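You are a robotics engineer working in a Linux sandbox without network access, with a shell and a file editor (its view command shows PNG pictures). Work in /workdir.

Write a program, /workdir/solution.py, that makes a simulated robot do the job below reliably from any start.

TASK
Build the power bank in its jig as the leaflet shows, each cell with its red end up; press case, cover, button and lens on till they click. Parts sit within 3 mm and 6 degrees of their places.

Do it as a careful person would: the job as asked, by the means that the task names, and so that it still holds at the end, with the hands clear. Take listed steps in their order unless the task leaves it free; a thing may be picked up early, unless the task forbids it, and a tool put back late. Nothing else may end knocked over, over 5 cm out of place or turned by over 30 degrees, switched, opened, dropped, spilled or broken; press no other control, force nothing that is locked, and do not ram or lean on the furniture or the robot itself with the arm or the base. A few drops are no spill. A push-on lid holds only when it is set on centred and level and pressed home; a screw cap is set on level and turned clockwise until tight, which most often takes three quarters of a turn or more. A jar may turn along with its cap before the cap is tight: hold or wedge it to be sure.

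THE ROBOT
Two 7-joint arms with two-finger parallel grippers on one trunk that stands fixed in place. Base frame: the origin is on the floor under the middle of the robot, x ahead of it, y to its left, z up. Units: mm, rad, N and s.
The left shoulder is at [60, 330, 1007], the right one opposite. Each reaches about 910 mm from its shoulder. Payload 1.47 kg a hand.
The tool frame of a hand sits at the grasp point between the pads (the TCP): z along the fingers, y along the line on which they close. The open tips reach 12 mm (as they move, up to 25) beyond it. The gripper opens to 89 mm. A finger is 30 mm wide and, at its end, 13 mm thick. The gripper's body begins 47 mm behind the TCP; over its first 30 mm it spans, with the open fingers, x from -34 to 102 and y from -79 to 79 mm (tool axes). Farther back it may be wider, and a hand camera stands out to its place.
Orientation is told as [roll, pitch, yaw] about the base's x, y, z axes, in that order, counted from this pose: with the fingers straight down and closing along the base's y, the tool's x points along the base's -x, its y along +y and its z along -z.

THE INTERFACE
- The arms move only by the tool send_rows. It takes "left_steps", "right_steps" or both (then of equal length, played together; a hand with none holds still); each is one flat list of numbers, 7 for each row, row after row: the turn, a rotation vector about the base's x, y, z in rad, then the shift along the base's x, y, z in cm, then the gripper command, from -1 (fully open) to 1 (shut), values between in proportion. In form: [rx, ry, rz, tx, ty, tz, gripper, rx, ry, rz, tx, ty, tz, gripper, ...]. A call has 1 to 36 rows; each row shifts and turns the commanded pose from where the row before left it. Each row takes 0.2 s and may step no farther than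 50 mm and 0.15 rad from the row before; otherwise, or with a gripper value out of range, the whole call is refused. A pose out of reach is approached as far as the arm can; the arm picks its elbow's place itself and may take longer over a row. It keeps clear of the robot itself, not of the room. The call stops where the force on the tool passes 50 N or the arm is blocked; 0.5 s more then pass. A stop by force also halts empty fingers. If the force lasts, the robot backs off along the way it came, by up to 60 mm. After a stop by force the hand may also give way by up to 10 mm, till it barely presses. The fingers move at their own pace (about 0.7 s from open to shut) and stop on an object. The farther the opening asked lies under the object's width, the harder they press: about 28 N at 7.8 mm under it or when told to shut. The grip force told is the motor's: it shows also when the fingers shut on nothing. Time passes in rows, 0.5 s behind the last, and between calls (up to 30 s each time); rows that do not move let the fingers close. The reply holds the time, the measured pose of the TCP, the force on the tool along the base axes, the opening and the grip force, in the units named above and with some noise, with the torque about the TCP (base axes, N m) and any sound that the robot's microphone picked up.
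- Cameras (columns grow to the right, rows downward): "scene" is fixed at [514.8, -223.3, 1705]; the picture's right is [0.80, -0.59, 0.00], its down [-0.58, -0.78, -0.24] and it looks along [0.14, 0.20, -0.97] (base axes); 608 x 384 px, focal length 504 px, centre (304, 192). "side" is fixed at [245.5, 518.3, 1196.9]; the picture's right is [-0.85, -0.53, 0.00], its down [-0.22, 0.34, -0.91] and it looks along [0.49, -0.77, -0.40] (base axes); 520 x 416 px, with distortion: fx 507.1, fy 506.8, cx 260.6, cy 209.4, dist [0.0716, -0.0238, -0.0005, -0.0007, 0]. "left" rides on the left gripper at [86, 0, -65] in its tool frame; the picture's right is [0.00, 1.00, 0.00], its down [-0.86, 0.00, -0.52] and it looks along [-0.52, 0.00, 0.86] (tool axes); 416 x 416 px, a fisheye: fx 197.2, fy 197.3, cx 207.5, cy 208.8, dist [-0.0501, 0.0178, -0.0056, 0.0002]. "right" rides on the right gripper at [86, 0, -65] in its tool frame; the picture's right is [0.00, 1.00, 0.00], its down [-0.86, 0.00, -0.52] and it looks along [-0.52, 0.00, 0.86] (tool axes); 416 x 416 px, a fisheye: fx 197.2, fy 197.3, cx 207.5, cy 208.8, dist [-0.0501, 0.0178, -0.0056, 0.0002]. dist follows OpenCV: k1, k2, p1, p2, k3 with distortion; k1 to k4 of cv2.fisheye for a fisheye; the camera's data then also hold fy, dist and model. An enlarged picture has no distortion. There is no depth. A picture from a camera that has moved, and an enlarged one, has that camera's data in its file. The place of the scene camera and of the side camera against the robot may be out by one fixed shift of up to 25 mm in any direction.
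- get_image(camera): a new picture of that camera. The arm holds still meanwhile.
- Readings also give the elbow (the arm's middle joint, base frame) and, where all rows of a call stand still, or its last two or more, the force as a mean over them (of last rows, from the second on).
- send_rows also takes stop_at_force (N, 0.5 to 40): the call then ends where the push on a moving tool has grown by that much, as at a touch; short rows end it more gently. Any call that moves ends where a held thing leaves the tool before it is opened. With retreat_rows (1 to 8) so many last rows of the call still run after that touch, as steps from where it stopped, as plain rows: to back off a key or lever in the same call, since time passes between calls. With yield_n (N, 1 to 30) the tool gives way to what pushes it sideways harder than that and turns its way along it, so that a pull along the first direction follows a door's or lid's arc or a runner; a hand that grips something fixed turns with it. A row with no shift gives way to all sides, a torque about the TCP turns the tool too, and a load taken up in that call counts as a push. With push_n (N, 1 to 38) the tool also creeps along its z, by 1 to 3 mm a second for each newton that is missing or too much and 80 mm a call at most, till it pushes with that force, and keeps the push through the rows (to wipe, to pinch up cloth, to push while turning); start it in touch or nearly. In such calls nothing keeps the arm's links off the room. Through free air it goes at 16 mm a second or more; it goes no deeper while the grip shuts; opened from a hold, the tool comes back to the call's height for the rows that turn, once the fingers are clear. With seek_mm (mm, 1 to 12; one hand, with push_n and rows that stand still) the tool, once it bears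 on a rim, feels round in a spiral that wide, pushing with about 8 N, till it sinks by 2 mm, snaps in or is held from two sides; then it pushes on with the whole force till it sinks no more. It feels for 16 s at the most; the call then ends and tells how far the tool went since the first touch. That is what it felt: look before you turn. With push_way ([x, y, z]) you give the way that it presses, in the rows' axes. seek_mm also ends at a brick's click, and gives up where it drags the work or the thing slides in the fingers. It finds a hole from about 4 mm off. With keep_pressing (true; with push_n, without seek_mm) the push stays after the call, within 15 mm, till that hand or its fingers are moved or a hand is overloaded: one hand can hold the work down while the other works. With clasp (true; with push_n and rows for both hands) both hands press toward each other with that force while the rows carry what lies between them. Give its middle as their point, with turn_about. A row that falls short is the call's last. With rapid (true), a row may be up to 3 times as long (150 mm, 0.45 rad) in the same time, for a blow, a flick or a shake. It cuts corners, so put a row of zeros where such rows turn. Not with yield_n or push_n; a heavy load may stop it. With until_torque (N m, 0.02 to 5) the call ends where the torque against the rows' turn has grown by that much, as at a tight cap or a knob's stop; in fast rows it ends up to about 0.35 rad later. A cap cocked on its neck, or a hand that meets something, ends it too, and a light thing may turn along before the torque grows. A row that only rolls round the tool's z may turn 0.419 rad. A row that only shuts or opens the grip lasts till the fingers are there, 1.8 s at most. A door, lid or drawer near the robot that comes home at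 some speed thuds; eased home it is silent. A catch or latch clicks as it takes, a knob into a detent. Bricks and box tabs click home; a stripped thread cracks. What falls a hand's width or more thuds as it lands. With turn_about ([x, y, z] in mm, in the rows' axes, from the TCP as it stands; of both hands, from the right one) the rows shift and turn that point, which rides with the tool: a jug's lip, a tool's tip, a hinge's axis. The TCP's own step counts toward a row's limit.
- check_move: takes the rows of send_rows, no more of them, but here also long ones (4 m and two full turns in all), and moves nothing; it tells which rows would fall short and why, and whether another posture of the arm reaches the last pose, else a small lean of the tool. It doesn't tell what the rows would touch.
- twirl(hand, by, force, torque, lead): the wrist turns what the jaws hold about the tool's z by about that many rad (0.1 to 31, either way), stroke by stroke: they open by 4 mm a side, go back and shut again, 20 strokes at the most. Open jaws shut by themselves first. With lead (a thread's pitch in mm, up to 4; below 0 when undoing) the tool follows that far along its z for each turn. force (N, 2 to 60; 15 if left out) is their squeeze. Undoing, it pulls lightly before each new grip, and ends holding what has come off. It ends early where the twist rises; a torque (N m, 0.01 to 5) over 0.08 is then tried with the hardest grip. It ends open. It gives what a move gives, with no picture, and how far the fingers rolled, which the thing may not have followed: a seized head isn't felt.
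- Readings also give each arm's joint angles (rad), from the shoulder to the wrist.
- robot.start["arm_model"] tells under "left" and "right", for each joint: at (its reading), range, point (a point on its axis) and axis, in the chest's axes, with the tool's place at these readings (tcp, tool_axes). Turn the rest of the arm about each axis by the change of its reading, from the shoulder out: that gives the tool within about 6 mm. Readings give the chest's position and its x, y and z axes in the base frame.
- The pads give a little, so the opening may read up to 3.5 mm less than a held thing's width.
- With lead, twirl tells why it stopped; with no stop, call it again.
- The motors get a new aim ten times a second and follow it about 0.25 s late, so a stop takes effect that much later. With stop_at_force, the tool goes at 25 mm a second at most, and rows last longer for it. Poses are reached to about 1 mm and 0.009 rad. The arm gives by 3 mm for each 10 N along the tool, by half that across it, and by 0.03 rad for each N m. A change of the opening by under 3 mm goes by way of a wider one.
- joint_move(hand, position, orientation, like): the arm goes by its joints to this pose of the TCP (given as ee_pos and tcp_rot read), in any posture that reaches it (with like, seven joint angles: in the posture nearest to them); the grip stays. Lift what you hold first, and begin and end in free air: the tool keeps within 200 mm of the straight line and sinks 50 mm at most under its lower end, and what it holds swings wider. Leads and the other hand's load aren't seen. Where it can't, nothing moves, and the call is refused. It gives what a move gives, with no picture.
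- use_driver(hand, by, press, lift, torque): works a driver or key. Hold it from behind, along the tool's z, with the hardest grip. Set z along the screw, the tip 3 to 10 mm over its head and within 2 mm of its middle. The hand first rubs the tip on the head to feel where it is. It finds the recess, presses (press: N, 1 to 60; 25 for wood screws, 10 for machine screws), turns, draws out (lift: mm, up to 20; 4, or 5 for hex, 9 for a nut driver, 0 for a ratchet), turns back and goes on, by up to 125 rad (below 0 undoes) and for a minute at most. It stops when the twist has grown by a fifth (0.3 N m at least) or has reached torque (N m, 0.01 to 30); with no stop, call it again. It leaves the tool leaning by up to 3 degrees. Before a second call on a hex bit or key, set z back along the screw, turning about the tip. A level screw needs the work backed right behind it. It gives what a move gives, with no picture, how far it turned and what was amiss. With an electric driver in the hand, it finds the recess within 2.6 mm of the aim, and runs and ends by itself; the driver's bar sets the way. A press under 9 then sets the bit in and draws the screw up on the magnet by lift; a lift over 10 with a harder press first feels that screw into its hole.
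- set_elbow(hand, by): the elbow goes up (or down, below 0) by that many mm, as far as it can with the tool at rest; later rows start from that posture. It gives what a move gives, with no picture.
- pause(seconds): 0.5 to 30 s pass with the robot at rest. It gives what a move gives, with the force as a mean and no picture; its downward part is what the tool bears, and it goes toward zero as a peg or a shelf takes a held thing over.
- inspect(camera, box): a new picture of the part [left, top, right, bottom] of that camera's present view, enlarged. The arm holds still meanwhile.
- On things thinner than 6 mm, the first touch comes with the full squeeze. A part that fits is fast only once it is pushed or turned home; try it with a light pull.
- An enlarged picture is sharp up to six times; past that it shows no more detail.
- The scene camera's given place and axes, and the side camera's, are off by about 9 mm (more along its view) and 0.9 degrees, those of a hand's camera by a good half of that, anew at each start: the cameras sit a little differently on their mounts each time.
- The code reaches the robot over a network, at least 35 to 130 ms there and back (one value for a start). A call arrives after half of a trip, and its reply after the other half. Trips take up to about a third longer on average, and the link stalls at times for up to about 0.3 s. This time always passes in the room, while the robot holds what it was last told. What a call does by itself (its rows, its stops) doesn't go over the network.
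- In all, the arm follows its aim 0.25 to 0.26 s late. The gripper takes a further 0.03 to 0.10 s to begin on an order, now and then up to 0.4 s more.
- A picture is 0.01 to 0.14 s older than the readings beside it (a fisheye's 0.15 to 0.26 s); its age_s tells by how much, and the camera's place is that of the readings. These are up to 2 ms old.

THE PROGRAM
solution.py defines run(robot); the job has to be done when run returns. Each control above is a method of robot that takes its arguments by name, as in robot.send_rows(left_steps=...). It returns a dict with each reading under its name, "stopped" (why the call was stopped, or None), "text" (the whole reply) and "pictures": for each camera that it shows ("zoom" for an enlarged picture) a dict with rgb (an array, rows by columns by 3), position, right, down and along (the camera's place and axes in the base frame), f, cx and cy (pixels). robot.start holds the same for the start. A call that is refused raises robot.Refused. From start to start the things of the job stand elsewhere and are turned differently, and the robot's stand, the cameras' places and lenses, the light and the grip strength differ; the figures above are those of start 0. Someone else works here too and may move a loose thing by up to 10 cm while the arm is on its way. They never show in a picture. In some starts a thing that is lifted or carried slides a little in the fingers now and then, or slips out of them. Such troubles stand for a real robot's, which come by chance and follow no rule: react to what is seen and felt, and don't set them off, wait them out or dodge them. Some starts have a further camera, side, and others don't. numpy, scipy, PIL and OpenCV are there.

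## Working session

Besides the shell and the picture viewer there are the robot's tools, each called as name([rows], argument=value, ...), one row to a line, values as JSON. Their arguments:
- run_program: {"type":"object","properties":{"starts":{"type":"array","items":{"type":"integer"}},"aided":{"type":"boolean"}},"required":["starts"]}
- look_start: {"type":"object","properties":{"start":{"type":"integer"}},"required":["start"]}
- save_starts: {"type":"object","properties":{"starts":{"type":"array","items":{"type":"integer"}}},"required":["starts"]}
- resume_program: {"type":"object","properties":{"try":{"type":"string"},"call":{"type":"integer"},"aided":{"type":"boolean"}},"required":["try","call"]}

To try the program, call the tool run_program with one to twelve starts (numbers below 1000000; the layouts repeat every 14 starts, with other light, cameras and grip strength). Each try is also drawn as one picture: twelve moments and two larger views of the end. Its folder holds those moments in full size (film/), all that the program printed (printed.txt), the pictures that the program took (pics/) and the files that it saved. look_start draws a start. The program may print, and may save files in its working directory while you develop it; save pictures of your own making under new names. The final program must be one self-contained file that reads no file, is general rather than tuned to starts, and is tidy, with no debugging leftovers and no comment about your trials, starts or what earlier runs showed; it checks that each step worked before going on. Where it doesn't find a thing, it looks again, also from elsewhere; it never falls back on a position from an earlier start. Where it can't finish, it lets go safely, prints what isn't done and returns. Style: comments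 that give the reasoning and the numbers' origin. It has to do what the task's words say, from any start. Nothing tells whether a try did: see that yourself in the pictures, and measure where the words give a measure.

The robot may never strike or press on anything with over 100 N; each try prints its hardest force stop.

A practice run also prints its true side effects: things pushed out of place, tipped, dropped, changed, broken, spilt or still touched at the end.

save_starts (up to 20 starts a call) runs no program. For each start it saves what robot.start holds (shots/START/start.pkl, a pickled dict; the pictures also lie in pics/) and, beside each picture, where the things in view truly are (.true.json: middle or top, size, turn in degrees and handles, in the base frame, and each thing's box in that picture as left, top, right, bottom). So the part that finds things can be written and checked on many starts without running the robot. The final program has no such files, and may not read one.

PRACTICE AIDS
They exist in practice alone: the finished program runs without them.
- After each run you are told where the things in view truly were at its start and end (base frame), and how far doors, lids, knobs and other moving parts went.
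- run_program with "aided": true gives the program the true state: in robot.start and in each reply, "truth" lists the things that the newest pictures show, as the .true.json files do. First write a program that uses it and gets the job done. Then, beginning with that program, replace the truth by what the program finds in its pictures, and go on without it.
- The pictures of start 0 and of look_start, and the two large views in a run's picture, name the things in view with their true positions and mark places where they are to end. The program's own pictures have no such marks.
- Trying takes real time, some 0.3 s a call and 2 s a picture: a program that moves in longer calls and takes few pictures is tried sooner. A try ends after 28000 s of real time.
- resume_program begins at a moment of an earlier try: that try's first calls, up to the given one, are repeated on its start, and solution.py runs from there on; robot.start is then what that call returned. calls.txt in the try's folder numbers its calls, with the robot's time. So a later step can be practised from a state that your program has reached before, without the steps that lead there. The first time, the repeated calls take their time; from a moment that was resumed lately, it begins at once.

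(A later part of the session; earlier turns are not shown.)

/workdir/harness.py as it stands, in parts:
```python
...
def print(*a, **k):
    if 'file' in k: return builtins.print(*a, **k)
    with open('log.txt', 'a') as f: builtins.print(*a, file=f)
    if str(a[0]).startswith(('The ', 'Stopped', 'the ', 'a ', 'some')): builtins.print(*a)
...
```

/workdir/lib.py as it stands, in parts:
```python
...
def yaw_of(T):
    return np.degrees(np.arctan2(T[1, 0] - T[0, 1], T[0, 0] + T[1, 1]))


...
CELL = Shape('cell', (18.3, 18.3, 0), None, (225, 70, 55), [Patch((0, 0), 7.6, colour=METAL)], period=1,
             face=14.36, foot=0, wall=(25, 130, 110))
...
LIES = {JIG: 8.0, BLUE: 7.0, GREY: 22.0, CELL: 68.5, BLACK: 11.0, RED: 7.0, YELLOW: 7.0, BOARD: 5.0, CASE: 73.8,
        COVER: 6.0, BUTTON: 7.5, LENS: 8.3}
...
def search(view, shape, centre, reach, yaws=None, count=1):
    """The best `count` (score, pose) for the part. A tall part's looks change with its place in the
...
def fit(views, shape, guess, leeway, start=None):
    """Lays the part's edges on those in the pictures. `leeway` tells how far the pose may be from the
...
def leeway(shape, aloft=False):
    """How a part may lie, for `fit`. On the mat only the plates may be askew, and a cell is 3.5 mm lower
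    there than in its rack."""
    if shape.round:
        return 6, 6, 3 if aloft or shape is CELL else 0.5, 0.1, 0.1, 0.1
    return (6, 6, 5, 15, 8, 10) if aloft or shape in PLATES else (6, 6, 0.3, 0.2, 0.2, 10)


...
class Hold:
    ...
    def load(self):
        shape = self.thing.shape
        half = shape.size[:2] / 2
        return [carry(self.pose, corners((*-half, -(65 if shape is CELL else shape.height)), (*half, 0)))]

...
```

```bash
cd /workdir && cat harness.py exp.py vt.py sv.py refit.py ed.py; ls; ls runs/027_start14
```

```text
# ======================= DEV HARNESS =======================
import pickle, time, os, traceback
np.set_printoptions(precision=2, suppress=True, linewidth=170)
LOG = []
import builtins
def print(*a, **k):
    if 'file' in k: return builtins.print(*a, **k)
    with open('log.txt', 'a') as f: builtins.print(*a, file=f)
    if str(a[0]).startswith(('The ', 'Stopped', 'the ', 'a ', 'some')): builtins.print(*a)
def show(T):
    e = Rotation.from_matrix(T[:3, :3]).as_euler('xyz', degrees=True); return '%.2f %.2f %.2f|r%.1f p%.1f y%.1f' % (*T[:3, 3], *e)
TAG = ['']
NCALL = [0]
_picture = Arm.picture
def _pic(self, points):
    v = _picture(self, points)
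    v.id = len(LOG)
    LOG.append(dict(id=v.id, tag=TAG[0], side=self.side, rgb=v.rgb.astype(np.uint8), camera=v.camera, f=v.f, centre=v.centre, tool=v.tool,
                    opening=v.opening, gains=v.gains, time=self.reply['time'], call=NCALL[0]))
    with open('views.pkl', 'ab') as f: pickle.dump(LOG[-1], f)
    LOG[-1] = None
    return v
Arm.picture = _pic
class Spy:
    def __init__(s, r): s.r = r; s.start = r.start; s.Refused = r.Refused
    def __getattr__(s, k):
        f = getattr(s.r, k)
        def g(**kw):
            NCALL[0] += 1
            r = f(**kw)
            n = ' / '.join(l for l in note(r).split(' / ') if 'as much as was asked' not in l)
            if k != 'inspect' and n.strip(): print('   [call %d t=%s %s]' % (NCALL[0], r.get('time'), k), n[:300], {kk: r[kk] for kk in r if not kk.startswith(('left', 'right', 'chest', 'time', 'text', 'stopped', 'pictures', 'truth'))})
            return r
        return g
_move = Arm.move
def note(r): return ' / '.join(l for l in r['text'].split('\n') if not l.startswith(('left_', 'right_', 'chest', 'time')) and 'joints allow' not in l)
def _mv(self, *t, **kw):
    try: return _move(self, *t, **kw)
    finally:
        e = self.tool[:3, 3] - t[-1][:3, 3]
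        with open('moves.txt', 'a') as f:
            print(NCALL[0], self.reply['time'], self.side, 'to', t[-1][:3, 3], 'err', e, 'rot %.2f' % np.degrees(norm(six_of(inverse(t[-1]) @ self.tool)[3:])), 'w', self.opening, 'F', self.force, 'str %.0f' % self.stretch(t[-1]), 'q', self.reply[self.side + '_joint angles'], kw, (self.reply['stopped'] or '')[:70], file=f)
Arm.move = _mv
def truth(robot, name):
    return [t for t in robot.start.get('truth', []) if t['name'] == name]
import base64, zlib
SHAPES = {k: v for k, v in globals().items() if isinstance(v, Shape)}
class _P(pickle.Pickler):
    def persistent_id(s, o):
        if isinstance(o, Shape): return [k for k, v in SHAPES.items() if v is o][0]
        if isinstance(o, Spy): return 'ROBOT'
        if isinstance(o, type) and o.__name__ in globals() and globals()[o.__name__] is o and o.__module__ == Arm.__module__: return 'C:' + o.__name__
def save(b, name):
    for a in b.arms: a.reply = {k: v for k, v in a.reply.items() if k not in ('pictures', 'arm_model', 'truth')}
    with open('state_%s.pkl' % name, 'wb') as f: _P(f).dump(b)
    print('### state', name, 'after call', NCALL[0], 't', max(a.reply['time'] for a in b.arms))
def restore(robot, blob):
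    import io
    spy = Spy(robot)
    class U(pickle.Unpickler):
        def persistent_load(s, k): return spy if k == 'ROBOT' else globals()[k[2:]] if k.startswith('C:') else SHAPES[k]
    return U(io.BytesIO(base64.b64decode(blob))).load()
_fit = fit
def fit(views, shape, guess, leeway, **kw):
    T, q = _fit(views, shape, guess, leeway, **kw)
    if not (shape is CELL and tuple(leeway[:3]) == (3, 3, 0.2)):
        with open('fits.pkl', 'ab') as f: pickle.dump(dict(views=[v.id for v in views], shape=[k for k, v in SHAPES.items() if v is shape][0], guess=guess, leeway=leeway, kw=kw, T=T, q=q), f)
    return T, q
def mark(b, seat):
    TAG[0] = seat.shape.name; n = len(b.built)
    b.seat = seat
    for a in b.arms: a.reply = {k: v for k, v in a.reply.items() if k not in ('pictures', 'arm_model', 'truth')}
    with open('state_%02d.pkl' % n, 'wb') as f: _P(f).dump(b)
    print('== %d %s  call %d t %.0f view %d' % (n, seat.shape.name, NCALL[0], max(a.reply['time'] for a in b.arms), len(LOG)))

def job(robot):
    b = restore(robot, STATE); b.__class__ = Builder
    b.__dict__.setdefault('built', [])
    for a in b.arms: a.read(robot.start)
    return b
from lib import *
import pickle, time, json, sys
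from PIL import Image, ImageDraw
np.set_printoptions(precision=2,suppress=True,linewidth=170)
def overlay(view,shape,T,span=1.0,k=2,gamma=0.7):
    im=Image.fromarray((255*(np.clip(view.rgb*view.gains,0,255)/255)**gamma).astype(np.uint8)); im=im.resize((im.width*k,im.height*k),Image.BICUBIC); d=ImageDraw.Draw(im)
    e=find_edges(view,shape,T,span)
    if e:
        P,px,ac,w=e; m=view.project(carry(T,P)); miss=((m-px)*ac).sum(1)
        for a,b,ww,mm in zip((m+.5)*k-.5,(px+.5)*k-.5,w,miss):
            c=(0,255,0) if ww>0.25 and abs(mm)<0.25 else (255,255,0) if ww>0.25 and abs(mm)<0.5 else (255,0,255) if ww>0.25 else (0,200,255)
            d.ellipse([a[0]-1,a[1]-1,a[0]+1,a[1]+1],fill=c)
            if ww>0.25: d.line([*a,*b],fill=c)
    return im
def sheet(ims,cols,out='/tmp/a.png',size=None):
    if size: ims=[i.resize((size,int(size*i.height/i.width)),Image.LANCZOS) for i in ims]
    w=max(i.width for i in ims); h=max(i.height for i in ims); W=Image.new('RGB',(w*cols,h*((len(ims)+cols-1)//cols)))
    for j,i in enumerate(ims): W.paste(i,((j%cols)*w,(j//cols)*h))
    W.save(out)
def show(T):
    e=Rotation.from_matrix(T[:3,:3]).as_euler('xyz',degrees=True); return '%.2f %.2f %.2f | r%.1f p%.1f y%.2f'%(*T[:3,3],*e)
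def rundir(run):
    import glob
    a=str(run).split('.'); return sorted(glob.glob(f'runs/{int(a[0]):03d}_'+(f'start{a[1]}' if len(a)>1 else '*'))+(glob.glob(f'runs/{int(a[0]):03d}_start{a[1]}_*') if len(a)>1 else []))[0]
def fits(run):
    out=[]
    with open(rundir(run)+'/fits.pkl','rb') as f:
        while True:
            try: out.append(pickle.load(f))
            except EOFError: return out
def load(run):
    import glob
    d=rundir(run); out=[]
    with open(d+'/views.pkl','rb') as f:
        while True:
            try: l=pickle.load(f)
            except EOFError: break
            v=View.__new__(View); v.__dict__.update(l); v.rgb=l['rgb'].astype(np.float32); out.append(v)
    return out
def img(v,gamma=0.8,text=True):
    im=Image.fromarray((255*(v.rgb/255)**gamma).astype(np.uint8))
    if text: ImageDraw.Draw(im).text((3,3),f'{v.id} {v.tag} {v.side[0]} c{v.call}',fill=(0,255,255))
    return im
# sv.py run cols ids/tags... : sheet of views -> /tmp/a.png
from vt import *
V=load(sys.argv[1]); sel=[]
for a in sys.argv[3:]:
    if a.lstrip('-').isdigit(): sel.append(V[int(a)])
    elif ':' in a: i,j=a.split(':'); sel+=V[int(i) if i else None:int(j) if j else None]
    else: sel+=[v for v in V if v.tag.startswith(a)]
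sheet([img(v) for v in sel],int(sys.argv[2]))
# refit.py shape run... : repeat the logged fits with the present code
from vt import *
import lib,os
name=sys.argv[1]; ims=[]; sh=getattr(lib,name)
for run in sys.argv[2:]:
    V=load(run)
    for f in fits(run):
        if f['shape']==name and V[f['views'][0]].tag:
            T,q=fit([V[i] for i in f['views']],sh,f['guess'],f['leeway'],**{k:v for k,v in f['kw'].items() if k!='span'})
            d=six_of(inverse(f['guess'])@T)
            print(run,f['views'],show(T),'q %.2f (was %.2f)'%(q,f['q']),'vs guess',d[:3],np.degrees(d[3:]),'vs old',(T-f['T'])[:3,3])
            if len(f['views'])==1:
                im=overlay(V[f['views'][0]],sh,T,k=int(os.environ.get('K',2))); ImageDraw.Draw(im).text((3,3),f"{run} {f['views']} q{q:.2f}",fill=(0,255,255)); ims.append(im)
sheet(ims[int(os.environ.get('S',0)):][:int(os.environ.get('N',4))],int(os.environ.get('C',2)))
def sub(path, old, new):
    path='/workdir/'+path
    s=open(path).read()
    assert s.count(old)==1, (path, s.count(old), old)
    open(path,'w').write(s.replace(old,new))
def between(path, a, b, new):
    path='/workdir/'+path
    s=open(path).read(); i=s.index(a); j=s.index(b,i+1) if b else len(s)
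    open(path,'w').write(s[:i]+new+s[j:])
V9.pkl
build.sh
bx.sh
cal0.py
cal1.py
cal_s0.pkl
d1.py
d10.py
d11.py
d12.py
d2.py
d3.py
d4.py
d5.py
d6.py
d7.py
d8.py
d9.py
dev0.py
ed.py
exp.py
fo.py
harness.py
lay.py
lib.py
m1.py
mont.py
ortho.py
pics
refit.py
runs
shots
solution.py
src
start0
sv.py
t1.py
t10.py
t11.py
t12.py
t13.py
t14.py
t15.py
t16.py
t17.py
t18.py
t2.py
t3.py
t4.py
t5.py
t6.py
t7.py
t8.py
t9.py
vt.py
calls.txt
film
film.png
fits.pkl
log.txt
moves.txt
pics
printed.txt
solution.py
state_00.pkl
state_01.pkl
state_02.pkl
state_03.pkl
state_04.pkl
state_05.pkl
state_06.pkl
views.pkl
```

View /workdir/runs/027_start6/film.png

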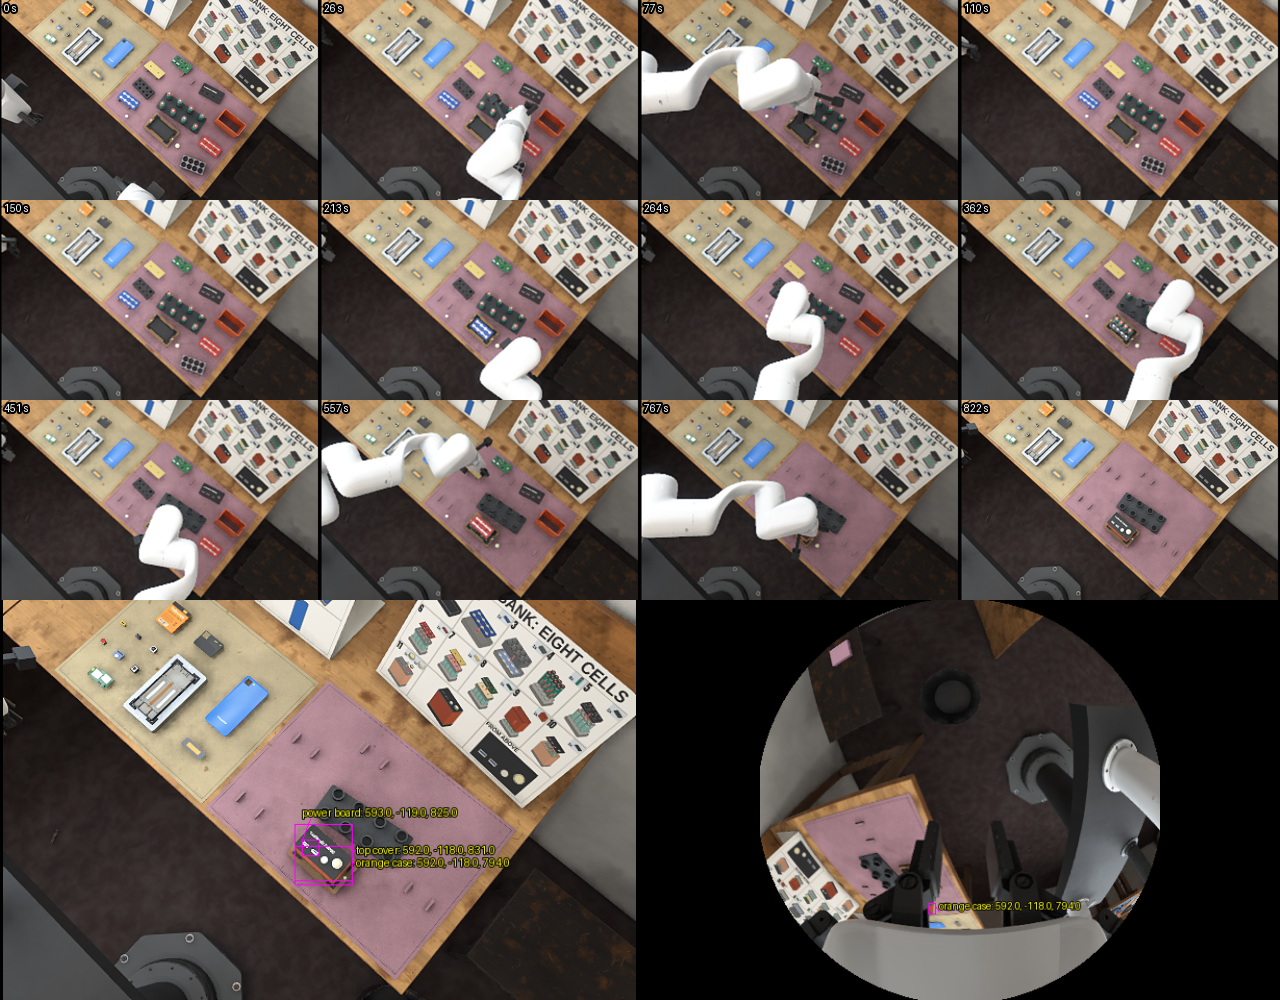

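```bash
cd /workdir && cat runs/027_start14/log.txt | tail -50; echo; cat runs/027_start14/printed.txt | tail -40
```

```text
  check True [ 0.15  0.39 -0.05] [-0.23 -0.14  0.75] z over mat 13.1
   at 591.68 -118.08 750.52|r-0.0 p-0.1 y90.8 [-0.39  0.15 -0.  ]
== 1 grey cell spacer  call 90 t 177 view 24
  plan right cost 15.0 w 46 depth 10 tilt 15 593.04 -289.31 759.26|r-0.0 p-0.0 y88.3
  closed 45.7 16.4 [-0.6 -0.7  0. ] off [-1.01  0.42  0.15]
  in hand q 0.94 [ 0.38  0.84 -0.09] [ 0.65  0.12 -0.45] 45.7 16.3
  set (0, 0) release -3.0 at [ 0.35  0.1  -0.51] [-0.9  0.1  5.6] True
  check True [-0.4  -0.1  -0.06] [ 0.16 -0.01  0.18] z over mat 35.3
   at 592.17 -118.64 772.70|r0.0 p0.0 y90.2 [ 0.1  -0.41 -0.02]
== 2 cell  call 116 t 220 view 28
  plan right cost 0.0 w 18.3 depth 9 tilt 0 667.12 -210.02 805.67|r0.0 p0.0 y0.0
  closed 18.4 16.6 [-0.1 -1.   1.7] off [ 0.56 -0.2   0.86]
  in hand q 1.00 [ 0.   -0.55 -0.45] [0. 0. 0.] 18.4 16.7
  set (0, 0) release 9.0 at [-0.29 -0.07  8.67] [ 0.1  0.6 -0.2] True
  check True [-0.89  0.41 -0.02] [-0. -0. -0.] z over mat 78.6
   at 601.90 -85.93 815.92|r-0.0 p-0.0 y0.2 [-0.9   0.42  0.  ]
== 3 cell  call 135 t 252 view 31
  plan right cost 0.0 w 18.3 depth 9 tilt 0 664.51 -159.99 805.90|r0.0 p0.0 y0.0
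  closed 18.2 16.8 [ 0.1 -0.1  0.4] off [ 0.22 -0.2   0.25]
  in hand q 1.00 [ 0.   -0.19 -0.14] [-0.  0.  0.] 18.2 16.5
  set (0, 0) release 9.9 at [-0.39 -0.34  9.99] [ 0.2  0.5 -0.5] True
  check True [ 0.16 -0.34 -0.01] [-0.  0.  0.] z over mat 78.6
   at 603.05 -108.19 815.92|r-0.0 p0.0 y0.2 [ 0.17 -0.34  0.  ]
== 4 cell  call 155 t 282 view 34
  plan right cost 0.0 w 18.3 depth 9 tilt 0 661.91 -109.98 805.87|r0.0 p0.0 y0.0
  closed 18.2 16.5 [-0.1  0.4 -0.5] off [-0.69 -0.82  0.07]
  in hand q 1.00 [ 0.   -0.88  0.04] [0. 0. 0.] 18.2 16.4
  set (0, 0) release 10.2 at [ 0.14 -0.51  9.65] [-0.1  0.1  0.2] True
  check True [0.68 0.2  0.07] [-0.  0.  0.] z over mat 78.7
   at 603.59 -129.15 815.92|r-0.0 p0.0 y0.2 [0.63 0.2  0.  ]
== 5 cell  call 177 t 312 view 37
  plan right cost 0.0 w 18.3 depth 9 tilt 0 659.31 -60.03 805.84|r0.0 p0.0 y0.0
  closed 18.1 16.4 [ 0.1 -0.7  0.6] off [-0.29  0.83 -0.82]
  in hand q 1.00 [ 0.   -0.68  0.07] [ 0.01 -0.   -0.  ] 18.1 17.1
  set (0, 0) release 11.2 at [ 0.1   0.31 10.97] [-0.2 -0.4 -0.1] True
  check True [-0.18  0.44 -0.03] [ 0. -0. -0.] z over mat 78.6
   at 602.83 -150.40 815.92|r0.0 p-0.0 y0.2 [-0.2   0.45  0.  ]
== 6 cell  call 200 t 346 view 40
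  plan right cost 0.0 w 18.3 depth 9 tilt 0 715.13 -207.51 805.71|r0.0 p0.0 y0.0
  closed 17.6 16.4 [0.1 0.2 0.3] off [-0.14 -0.48 -0.73]
   [call 210 t=366.0 send_rows] heard: thud / stopped in row 12 (right hand): the held thing left the tool; the commanded pose is now the measured one {'heard': 'thud'}
the right arm stopped in row 12 (right hand): the held thing left the tool; the commanded pose is now the measured one; trying again
  check False [0. 0. 0.] [0. 0. 0.] z over mat 78.6
  check 2 22 25 [ 18.41 -11.87  20.18] [0. 0. 0.]
  plan right cost 0.0 w 18.3 depth 9 tilt 0 599.75 -98.23 836.11|r0.0 p0.0 y0.2
  closed 11.4 0.0 [ 1.  -0.4  0.4] off [-0.45  0.13 -0.  ]
the fingers did not get the cell; trying again
  check False [0. 0. 0.] [0. 0. 0.] z over mat 78.6
the cell is not on the work; looking for it
Stopped: not found: cell. Not done: cell, black cell spacer, red contact plate, insulating plate, power board, orange case, top cover, button, lens.

the right arm stopped in row 12 (right hand): the held thing left the tool; the commanded pose is now the measured one; trying again
the fingers did not get the cell; trying again
the cell is not on the work; looking for it
Traceback (most recent call last):
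  File "solution.py", line 1353, in run
    builder.steps()
    ~~~~~~~~~~~~~^^
  File "solution.py", line 1328, in steps
    self.install(Seat(CELL, grey @ shift(*at, 43.2), 22, self.mat + 79))
    ~~~~~~~~~~~~^^^^^^^^^^^^^^^^^^^^^^^^^^^^^^^^^^^^^^^^^^^^^^^^^^^^^^^^
  File "solution.py", line 1229, in install
    self.bring(thing, seat, troubles)
    ~~~~~~~~~~^^^^^^^^^^^^^^^^^^^^^^^
  File "solution.py", line 1240, in bring
    views = [] if known else [self.locate(thing)]
                              ~~~~~~~~~~~^^^^^^^
  File "solution.py", line 957, in locate
    self.refind(thing)
    ~~~~~~~~~~~^^^^^^^
  File "solution.py", line 962, in refind
    self.survey([thing.shape], thing.place)
    ~~~~~~~~~~~^^^^^^^^^^^^^^^^^^^^^^^^^^^^
  File "solution.py", line 912, in survey
    raise Failure('not found: ' + ', '.join(shape.name for shape in shapes))
<run_path>.Failure: not found: cell
Stopped: not found: cell. Not done: cell, black cell spacer, red contact plate, insulating plate, power board, orange case, top cover, button, lens.
```

View /workdir/runs/027_start14/film.png

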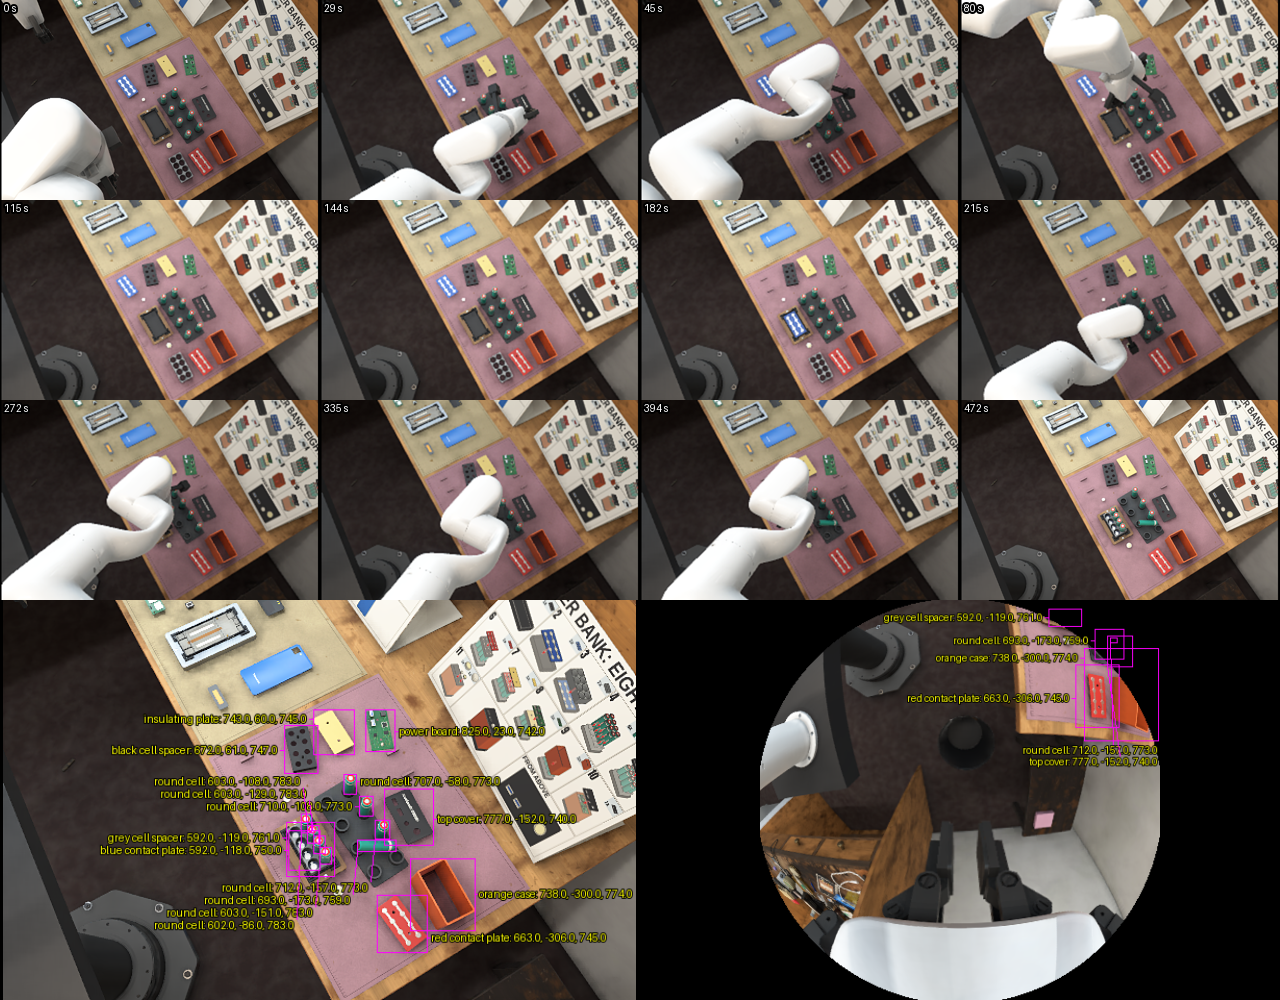

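```bash
cd /workdir && for s in 2 9 11 14 17; do echo "=== $s"; grep -n "left the tool" runs/027_start$s/log.txt | grep call; for c in $(grep "left the tool" runs/027_start$s/log.txt | grep -o "call [0-9]*" | cut -d' ' -f2); do awk -v c=$c '$1>=c-3 && $1<=c' runs/027_start$s/moves.txt | cut -c1-230; done; done
```

```text
=== 2
106:   [call 403 t=651.4 send_rows] stopped in row 8 (right hand): the held thing left the tool; the commanded pose is now the measured one {}
400 646.9 right to [ 806.79 -252.05  824.83] err [-1.39 -1.15  0.07] rot 0.17 w 13.4 F [0.8 0.4 0.5] str 636 q [0.122, 1.089, -0.047, 0.822, 0.054, 1.061, -0.042] {'pace': 2, 'force': 3.5} 
402 649.4 right to [ 806.42 -252.36  836.85] err [-1.32 -0.64 -1.05] rot 0.19 w 3.0 F [ 0.2  0.9 -0.8] str 636 q [0.122, 1.077, -0.047, 0.813, 0.054, 1.084, -0.04] {'pace': 5} 
403 651.4 right to [587.59 -72.32 921.32] err [ 168.71 -147.28   15.68] rot 6.76 w 0.2 F [0.3 1.8 0.2] str 496 q [0.194, 0.742, -0.056, 1.112, 0.031, 1.114, 0.038] {'pace': 30} stopped in row 8 (right hand): the held thing left th
=== 9
76:   [call 297 t=486.2 send_rows] stopped in row 4 (left hand): the held thing left the tool; the commanded pose is now the measured one {}
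138:   [call 504 t=819.7 send_rows] stopped in row 1 (right hand): the held thing left the tool; the commanded pose is now the measured one {}
294 480.2 left to [667.76  55.03 782.28] err [ 0.74 -1.03  0.12] rot 0.14 w 55.9 F [-0.2  0.6 -1. ] str 591 q [0.157, 0.944, 0.421, 1.236, -0.394, 1.038, -0.913] {} 
295 483.0 left to [668.37  54.12 764.16] err [ 0.43 -1.22  1.04] rot 0.20 w 55.9 F [-0.6  0.2 -0.5] str 592 q [0.164, 0.974, 0.412, 1.232, -0.401, 1.012, -0.908] {'pace': 2, 'force': 3.5} 
297 486.2 left to [668.48  53.82 776.42] err [ 0.42 -0.52  0.58] rot 0.15 w 39.6 F [-0.2  0.   0.3] str 592 q [0.161, 0.953, 0.417, 1.234, -0.396, 1.03, -0.913] {'pace': 5} stopped in row 4 (left hand): the held thing left the too
501 816.6 right to [ 547.53 -231.16  775.08] err [ 0.07 -0.14 -0.08] rot 0.10 w 25.3 F [0.6 0.2 0.8] str 426 q [0.131, 0.407, 0.094, 2.114, -0.202, 0.651, 1.951] {} 
502 818.0 right to [ 547.81 -231.06  769.23] err [-0.11 -0.04 -0.23] rot 0.14 w 25.3 F [ 0.3  0.1 -0.6] str 427 q [0.134, 0.419, 0.093, 2.114, -0.206, 0.639, 1.955] {'pace': 2, 'force': 3.5} 
=== 11
106:   [call 412 t=655.8 send_rows] stopped in row 7 (right hand): the held thing left the tool; the commanded pose is now the measured one {}
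129:   [call 489 t=811.6 send_rows] stopped in row 3 (right hand): the held thing left the tool; the commanded pose is now the measured one {}
409 651.4 right to [ 754.78 -303.18  815.69] err [0.72 0.68 0.81] rot 0.22 w 63.6 F [-0.8  0.6  0.4] str 621 q [0.0, 0.984, 0.077, 0.99, -0.073, 1.164, -1.503] {'pace': 2, 'force': 3.5} 
411 653.7 right to [ 754.98 -303.    827.91] err [-0.08 -1.1   0.99] rot 0.16 w 53.0 F [-0.2 -0.3 -0.1] str 622 q [-0.002, 0.97, 0.079, 0.979, -0.072, 1.19, -1.506] {'pace': 5} 
412 655.8 right to [ 592.95 -117.78  913.08] err [ 139.05 -156.52   18.62] rot 0.54 w 44.5 F [0.4 1.8 1.9] str 520 q [0.056, 0.794, 0.051, 0.991, -0.037, 1.351, -1.478] {'pace': 30} stopped in row 7 (right hand): the held thing le
486 808.0 right to [582.45 -37.77 775.34] err [ 0.05 -0.03  0.46] rot 0.12 w 19.8 F [-0.4 -0.4 -0.6] str 609 q [1.086, 1.143, -0.731, 1.11, 0.159, 1.408, 2.112] {'pace': 3, 'force': 6} 
487 809.4 right to [582.45 -37.77 770.34] err [-0.55  0.47 -0.34] rot 0.17 w 19.8 F [0.6 0.  0.6] str 609 q [1.086, 1.152, -0.728, 1.11, 0.162, 1.401, 2.115] {'pace': 2, 'force': 3.5} 
489 811.6 right to [582.41 -37.74 782.32] err [-0.91  0.64 -7.62] rot 0.01 w 5.7 F [ 0.5  0.5 -0.5] str 609 q [1.086, 1.143, -0.728, 1.112, 0.157, 1.408, 2.114] {'pace': 5} stopped in row 3 (right hand): the held thing left the to
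=== 14
48:   [call 210 t=366.0 send_rows] heard: thud / stopped in row 12 (right hand): the held thing left the tool; the commanded pose is now the measured one {'heard': 'thud'}
207 359.7 right to [ 714.54 -207.32  822.33] err [-0.14 -0.58 -0.83] rot 0.18 w 30.1 F [ 0.3  1.  -0.4] str 593 q [0.161, 0.833, 0.035, 1.241, -0.028, 1.068, 0.719] {'pace': 2, 'force': 3.5} 
209 363.2 right to [ 714.5  -207.47  847.12] err [-0.5   0.17 -0.12] rot 0.14 w 17.6 F [ 0.   0.1 -0.1] str 596 q [0.162, 0.801, 0.035, 1.22, -0.026, 1.121, 0.719] {'pace': 5} 
210 366.0 right to [581.17 -86.91 869.49] err [-1.07  0.71 45.01] rot 0.24 w 11.2 F [ 0.1 -0.2 -1.9] str 511 q [0.325, 0.394, 0.133, 1.679, -0.056, 1.072, 0.995] {'pace': 30} stopped in row 12 (right hand): the held thing left the
=== 17
20:   [call 121 t=232.0 send_rows] stopped in row 6 (right hand): the held thing left the tool; the commanded pose is now the measured one {}
118:   [call 439 t=733.7 send_rows] stopped in row 15 (right hand): the held thing left the tool; the commanded pose is now the measured one {}
118 227.2 right to [ 682.05 -185.23  822.26] err [-0.15 -0.17  0.84] rot 0.31 w 30.1 F [-0.1 -0.7  0.2] str 566 q [0.044, 0.74, 0.255, 1.421, -0.206, 1.007, 0.349] {'pace': 2, 'force': 3.5} 
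120 230.3 right to [ 682.01 -185.28  847.48] err [ 0.19 -0.32  0.02] rot 0.23 w 17.8 F [-0.2 -0.2  0. ] str 569 q [0.044, 0.71, 0.258, 1.4, -0.197, 1.058, 0.342] {'pace': 5} 
121 232.0 right to [603.45 -85.95 871.21] err [ 53.55 -67.85  62.19] rot 0.64 w 11.4 F [0.4 1.8 0.1] str 532 q [0.052, 0.572, 0.321, 1.379, -0.175, 1.218, 0.387] {'pace': 30} stopped in row 6 (right hand): the held thing left the 
436 727.4 right to [ 814.51 -232.26  762.33] err [-0.51  0.16 -0.53] rot 0.23 w 81.4 F [-0.1  0.3 -0.1] str 586 q [0.419, 1.052, -0.365, 1.288, 0.038, 0.391, 0.604] {} 
438 729.8 right to [ 814.51 -232.26  774.33] err [-0.61 -1.14 -0.23] rot 0.27 w 73.6 F [-0.1 -0.3  0.2] str 585 q [0.421, 1.026, -0.365, 1.3, 0.037, 0.403, 0.597] {'pace': 5} 
439 733.7 right to [ 584.82 -129.79  873.32] err [-0.02  1.29  0.48] rot 0.34 w 69.9 F [0.2 0.4 0.5] str 383 q [0.934, 0.244, -0.567, 2.274, -0.353, 0.183, 0.738] {'pace': 30} stopped in row 15 (right hand): the held thing left th
```

```bash
cd /workdir && cat runs/027_start18/log.txt | head; python3 sv.py 27.18 3 17:23; cat lay.py | head -30
```

```text
right camera: 62 sightings agree to 0.06 mm
left camera: 64 sightings agree to 0.07 mm
Stopped: not found: black cell spacer. Not done: blue contact plate, grey cell spacer, cell, black cell spacer, red contact plate, insulating plate, power board, orange case, top cover, button, lens.
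import json,glob
for n in range(14):
    seen={}
    for f in sorted(glob.glob(f'shots/{n}/pics/*.true.json')):
        for t in json.load(open(f))['things']: seen[(t['name'],tuple(t['centre']))]=t
    s=''
    cells=[t['centre'] for t in seen.values() if 'round' in t['name']]
    for key,ab in (('blue','B'),('grey','G'),('black','K'),('red','R'),('insul','Y'),('power','P'),('orange','O'),('top','C')):
        for t in seen.values():
            if t['name'].startswith(key): s+=' %s(%d,%d %d'%(ab,t['centre'][0],t['centre'][1],t['yaw'])+(' t%d z%d-%d'%(t['tilt'],t['foot_top_z'][0]-737,t['foot_top_z'][1]-737) if ab in 'BRYP' else '')+')'
    print(n,s,'cells x%d-%d y%d..%d'%(min(c[0] for c in cells),max(c[0] for c in cells),min(c[1] for c in cells),max(c[1] for c in cells)))
print({t['name']:(t['size'],t['foot_top_z']) for t in seen.values()})
```

View /tmp/a.png

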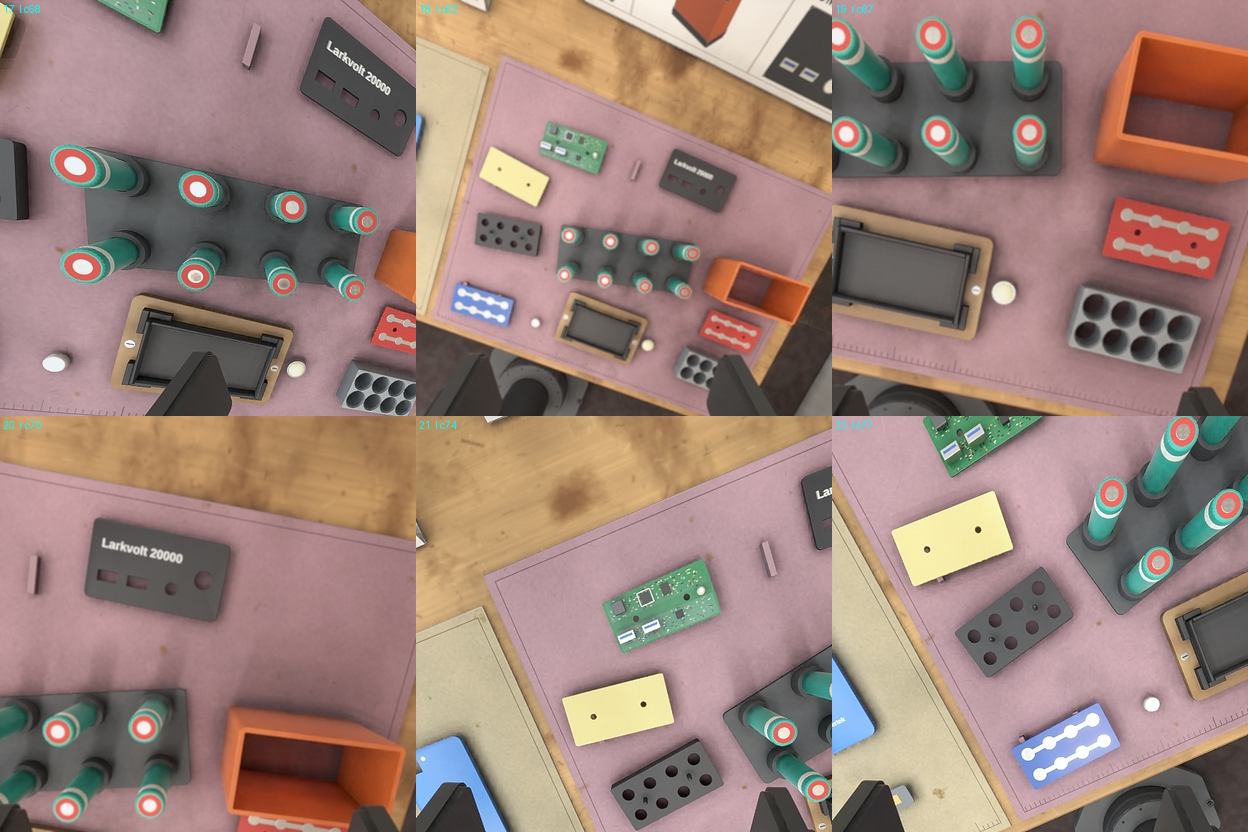

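```bash
cd /workdir && cat > t19.py <<'E'
from vt import *
import lib
run=sys.argv[1]; V=load(run)
mat=737.3
first=[v for v in V if not v.tag]
print(len(first))
v=V[int(sys.argv[2])]
centre=np.array([680,-120,mat])
for shape in LIES:
    if shape is CELL: continue
    t=time.time()
    out=[]
    for score,T in search(v,shape,np.r_[centre[:2],mat+LIES[shape]],230,count=3):
        E,q=fit([v],shape,T,leeway(shape))
        out.append('(%.0f %.0f y%.0f s%.2f q%.2f)'%(*T[:2,3],yaw_of(T),score,q))
    print(shape.name,*out,'%.1fs'%(time.time()-t))
E
python3 t19.py 27.18 18; python3 t19.py 27.18 22 | grep -E "black|cover"
```

```text
27
jig (590 -118 y90 s0.75 q0.77) (838 -168 y90 s0.63 q0.00) (678 52 y98 s0.57 q0.00) 0.8s
blue contact plate (562 62 y90 s0.68 q0.99) (562 82 y90 s0.53 q0.60) (564 42 y90 s0.48 q0.60) 0.6s
grey cell spacer (675 53 y98 s0.56 q0.47) (587 -293 y82 s0.47 q0.85) (589 -271 y82 s0.45 q0.74) 1.5s
black cell spacer (678 52 y98 s0.54 q0.85) (680 38 y98 s0.42 q0.46) (816 6 y90 s0.41 q0.32) 0.6s
red contact plate (660 -304 y90 s0.74 q0.99) (660 -284 y90 s0.50 q0.52) (660 -318 y90 s0.48 q0.47) 0.6s
insulating plate (754 70 y82 s0.69 q1.00) (818 6 y90 s0.45 q0.00) (908 -292 y90 s0.39 q0.38) 0.5s
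power board (818 8 y-90 s0.64 q0.86) (802 -20 y15 s0.34 q0.18) (836 -12 y-173 s0.33 q0.41) 0.9s
orange case (733 -286 y90 s0.67 q0.59) (728 -194 y82 s0.35 q0.14) (573 20 y150 s0.34 q0.00) 3.7s
top cover (838 -166 y-90 s0.80 q0.79) (678 54 y98 s0.54 q0.39) (818 6 y-90 s0.39 q0.20) 1.1s
button (566 -21 y0 s0.86 q1.00) (593 -194 y0 s0.67 q1.00) (670 -271 y0 s0.59 q0.22) 0.4s
lens (594 -194 y0 s0.76 q1.00) (566 -21 y0 s0.67 q1.00) (744 107 y0 s0.49 q0.36) 0.4s
black cell spacer (676 52 y98 s0.65 q0.93) (484 -36 y90 s0.36 q0.06) (484 -18 y90 s0.35 q0.08) 0.7s
top cover (676 52 y98 s0.60 q0.38) (820 2 y-90 s0.34 q0.05) (478 -36 y90 s0.33 q0.05) 1.3s
```

```bash
cd /workdir && python3 lay.py | cut -c1-330; tail -12 runs/027_start5/log.txt; python3 sv.py 27.5 3 18 -2 -1
```

```text
0  B(573,61 -84 t0 z7-9) G(593,-289 -92) K(672,61 -107) R(663,-306 -85 t0 z7-9) Y(743,60 -90 t0 z7-9) P(825,23 -112 t0 z0-9) O(738,-300 -94) C(777,-152 -95) cells x659-715 y-210..-58
1  B(559,64 -87 t15 z0-14) G(583,-298 -91) K(671,62 -80) R(664,-297 -98 t0 z7-9) Y(754,66 -92 t0 z7-9) P(774,-39 -82 t0 z0-9) O(750,-298 -91) C(820,-183 -81) cells x649-700 y-201..-50
2  B(560,58 -86 t15 z0-15) G(566,-296 -85) K(667,65 -77) R(688,-306 -94 t11 z0-10) Y(745,67 -90 t0 z7-9) P(809,-34 -80 t20 z0-24) O(816,-298 -83) C(782,-159 -81) cells x660-714 y-205..-53
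3  B(564,64 -84 t0 z7-9) G(575,-303 -90) K(640,68 -97) R(660,-303 -90 t0 z7-9) Y(756,68 -97 t0 z7-9) P(834,-58 -98 t0 z7-16) O(729,-296 -97) C(825,-224 -109) cells x660-730 y-185..-30
4  B(563,61 -87 t0 z7-9) G(590,-295 -92) K(676,55 -81) R(660,-303 -90 t0 z7-9) Y(754,69 -97 t0 z7-9) P(818,8 -89 t5 z0-17) O(731,-284 -87) C(839,-167 -91) cells x663-743 y-192..-35
5  B(557,57 -85 t14 z0-14) G(566,-299 -94) K(645,56 -99) R(649,-301 -102 t0 z7-9) Y(733,66 -77 t0 z7-9) P(844,-25 -81 t13 z0-19) O(765,-301 -93) C(804,-148 -74) cells x678-735 y-202..-49
6  B(594,61 -86 t14 z0-13) G(569,-294 -69) K(669,50 -95) R(666,-301 -87 t0 z7-9) Y(760,70 -92 t16 z0-15) P(853,1 -90 t6 z0-18) O(776,-300 -89) C(837,-173 -78) cells x661-726 y-209..-55
7  B(559,66 -94 t15 z0-14) G(574,-299 -104) K(660,67 -90) R(657,-276 -80 t0 z7-9) Y(746,71 -87 t0 z7-9) P(817,-54 -103 t0 z7-16) O(762,-296 -83) C(842,-218 -84) cells x666-746 y-183..-26
8  B(565,61 -92 t0 z7-9) G(586,-291 -82) K(650,33 -95) R(675,-301 -90 t18 z0-15) Y(774,57 -101 t12 z0-11) P(786,-59 -90 t0 z0-9) O(755,-303 -90) C(800,-168 -90) cells x652-723 y-215..-59
9  B(578,59 -108 t0 z7-9) G(592,-304 -88) K(668,54 -88) R(675,-301 -91 t16 z0-14) Y(744,72 -89 t0 z7-9) P(808,-60 -74 t13 z0-23) O(747,-296 -82) C(841,-198 -95) cells x678-737 y-193..-40
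10  B(564,64 -104 t0 z7-9) G(579,-292 -81) K(656,61 -81) R(658,-299 -89 t0 z7-9) Y(748,63 -95 t0 z7-9) P(819,40 -80 t0 z0-9) O(761,-293 -90) C(830,-136 -99) cells x666-734 y-205..-49
11  B(564,63 -76 t0 z7-9) G(565,-305 -89) K(679,54 -94) R(681,-280 -85 t14 z0-12) Y(764,68 -85 t13 z0-13) P(798,-53 -88 t12 z0-19) O(755,-303 -90) C(838,-243 -85) cells x654-733 y-189..-32
12  B(573,58 -82 t0 z7-9) G(569,-294 -109) K(653,54 -80) R(649,-296 -100 t0 z7-9) Y(728,69 -83 t13 z0-14) P(775,-59 -75 t0 z0-9) O(764,-295 -87) C(846,-195 -94) cells x657-711 y-191..-39
13  B(582,68 -90 t0 z7-9) G(572,-306 -88) K(680,41 -88) R(653,-300 -94 t0 z7-9) Y(745,67 -90 t0 z7-9) P(817,-29 -87 t10 z0-24) O(747,-298 -87) C(819,-181 -83) cells x677-746 y-208..-52
{'blue contact plate': ([88.0, 45.0, 2.0], [744.0, 746.0]), 'grey cell spacer': ([88.0, 46.0, 22.0], [737.0, 759.0]), 'round cell': ([18.0, 18.0, 65.0], [741.0, 806.0]), 'black cell spacer': ([88.0, 46.0, 20.0], [737.0, 757.0]), 'red contact plate': ([86.0, 43.0, 2.0], [744.0, 746.0]), 'insulating plate': ([86.0, 43.0, 2.0], [74
  set (0, 0) release 6.3 at [-0.58  1.11  5.6 ] [-0.2 -0.9 -0.4] True
  check True [-0.03  0.47 -0.16] [ 0.21 -0.69 -0.3 ] z over mat 81.0
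   at 592.26 -117.76 818.08|r-0.0 p-0.1 y89.7 [-0.45  0.03 -0.06]
== 12 insulating plate  call 342 t 602 view 62
  plan left cost 5 w 86 depth 4.5 tilt 5 732.92 65.91 745.69|r0.4 p0.4 y103.5
  closed 86.0 7.9 [-0.1 -0.5  1.1] off [ 0.68 -1.18 -1.58]
  in hand q 0.96 [-1.38 -0.63  0.8 ] [-1.19  1.85  0.04] 86.0 7.9
  set (0, 0) release 5.3 at [ 0.95 -0.64  4.79] [ 0.5 -0.2 -0.3] True
  check True [-0.56 -0.13  0.25] [-0.14 -0.16 -0.31] z over mat 83.2
   at 592.81 -118.33 820.09|r-0.0 p-0.0 y89.6 [ 0.11 -0.54  0.14]
== 13 power board  call 369 t 646 view 66
Stopped: the power board lies askew where no finger gets at it. Not done: power board, orange case, top cover, button, lens.
```

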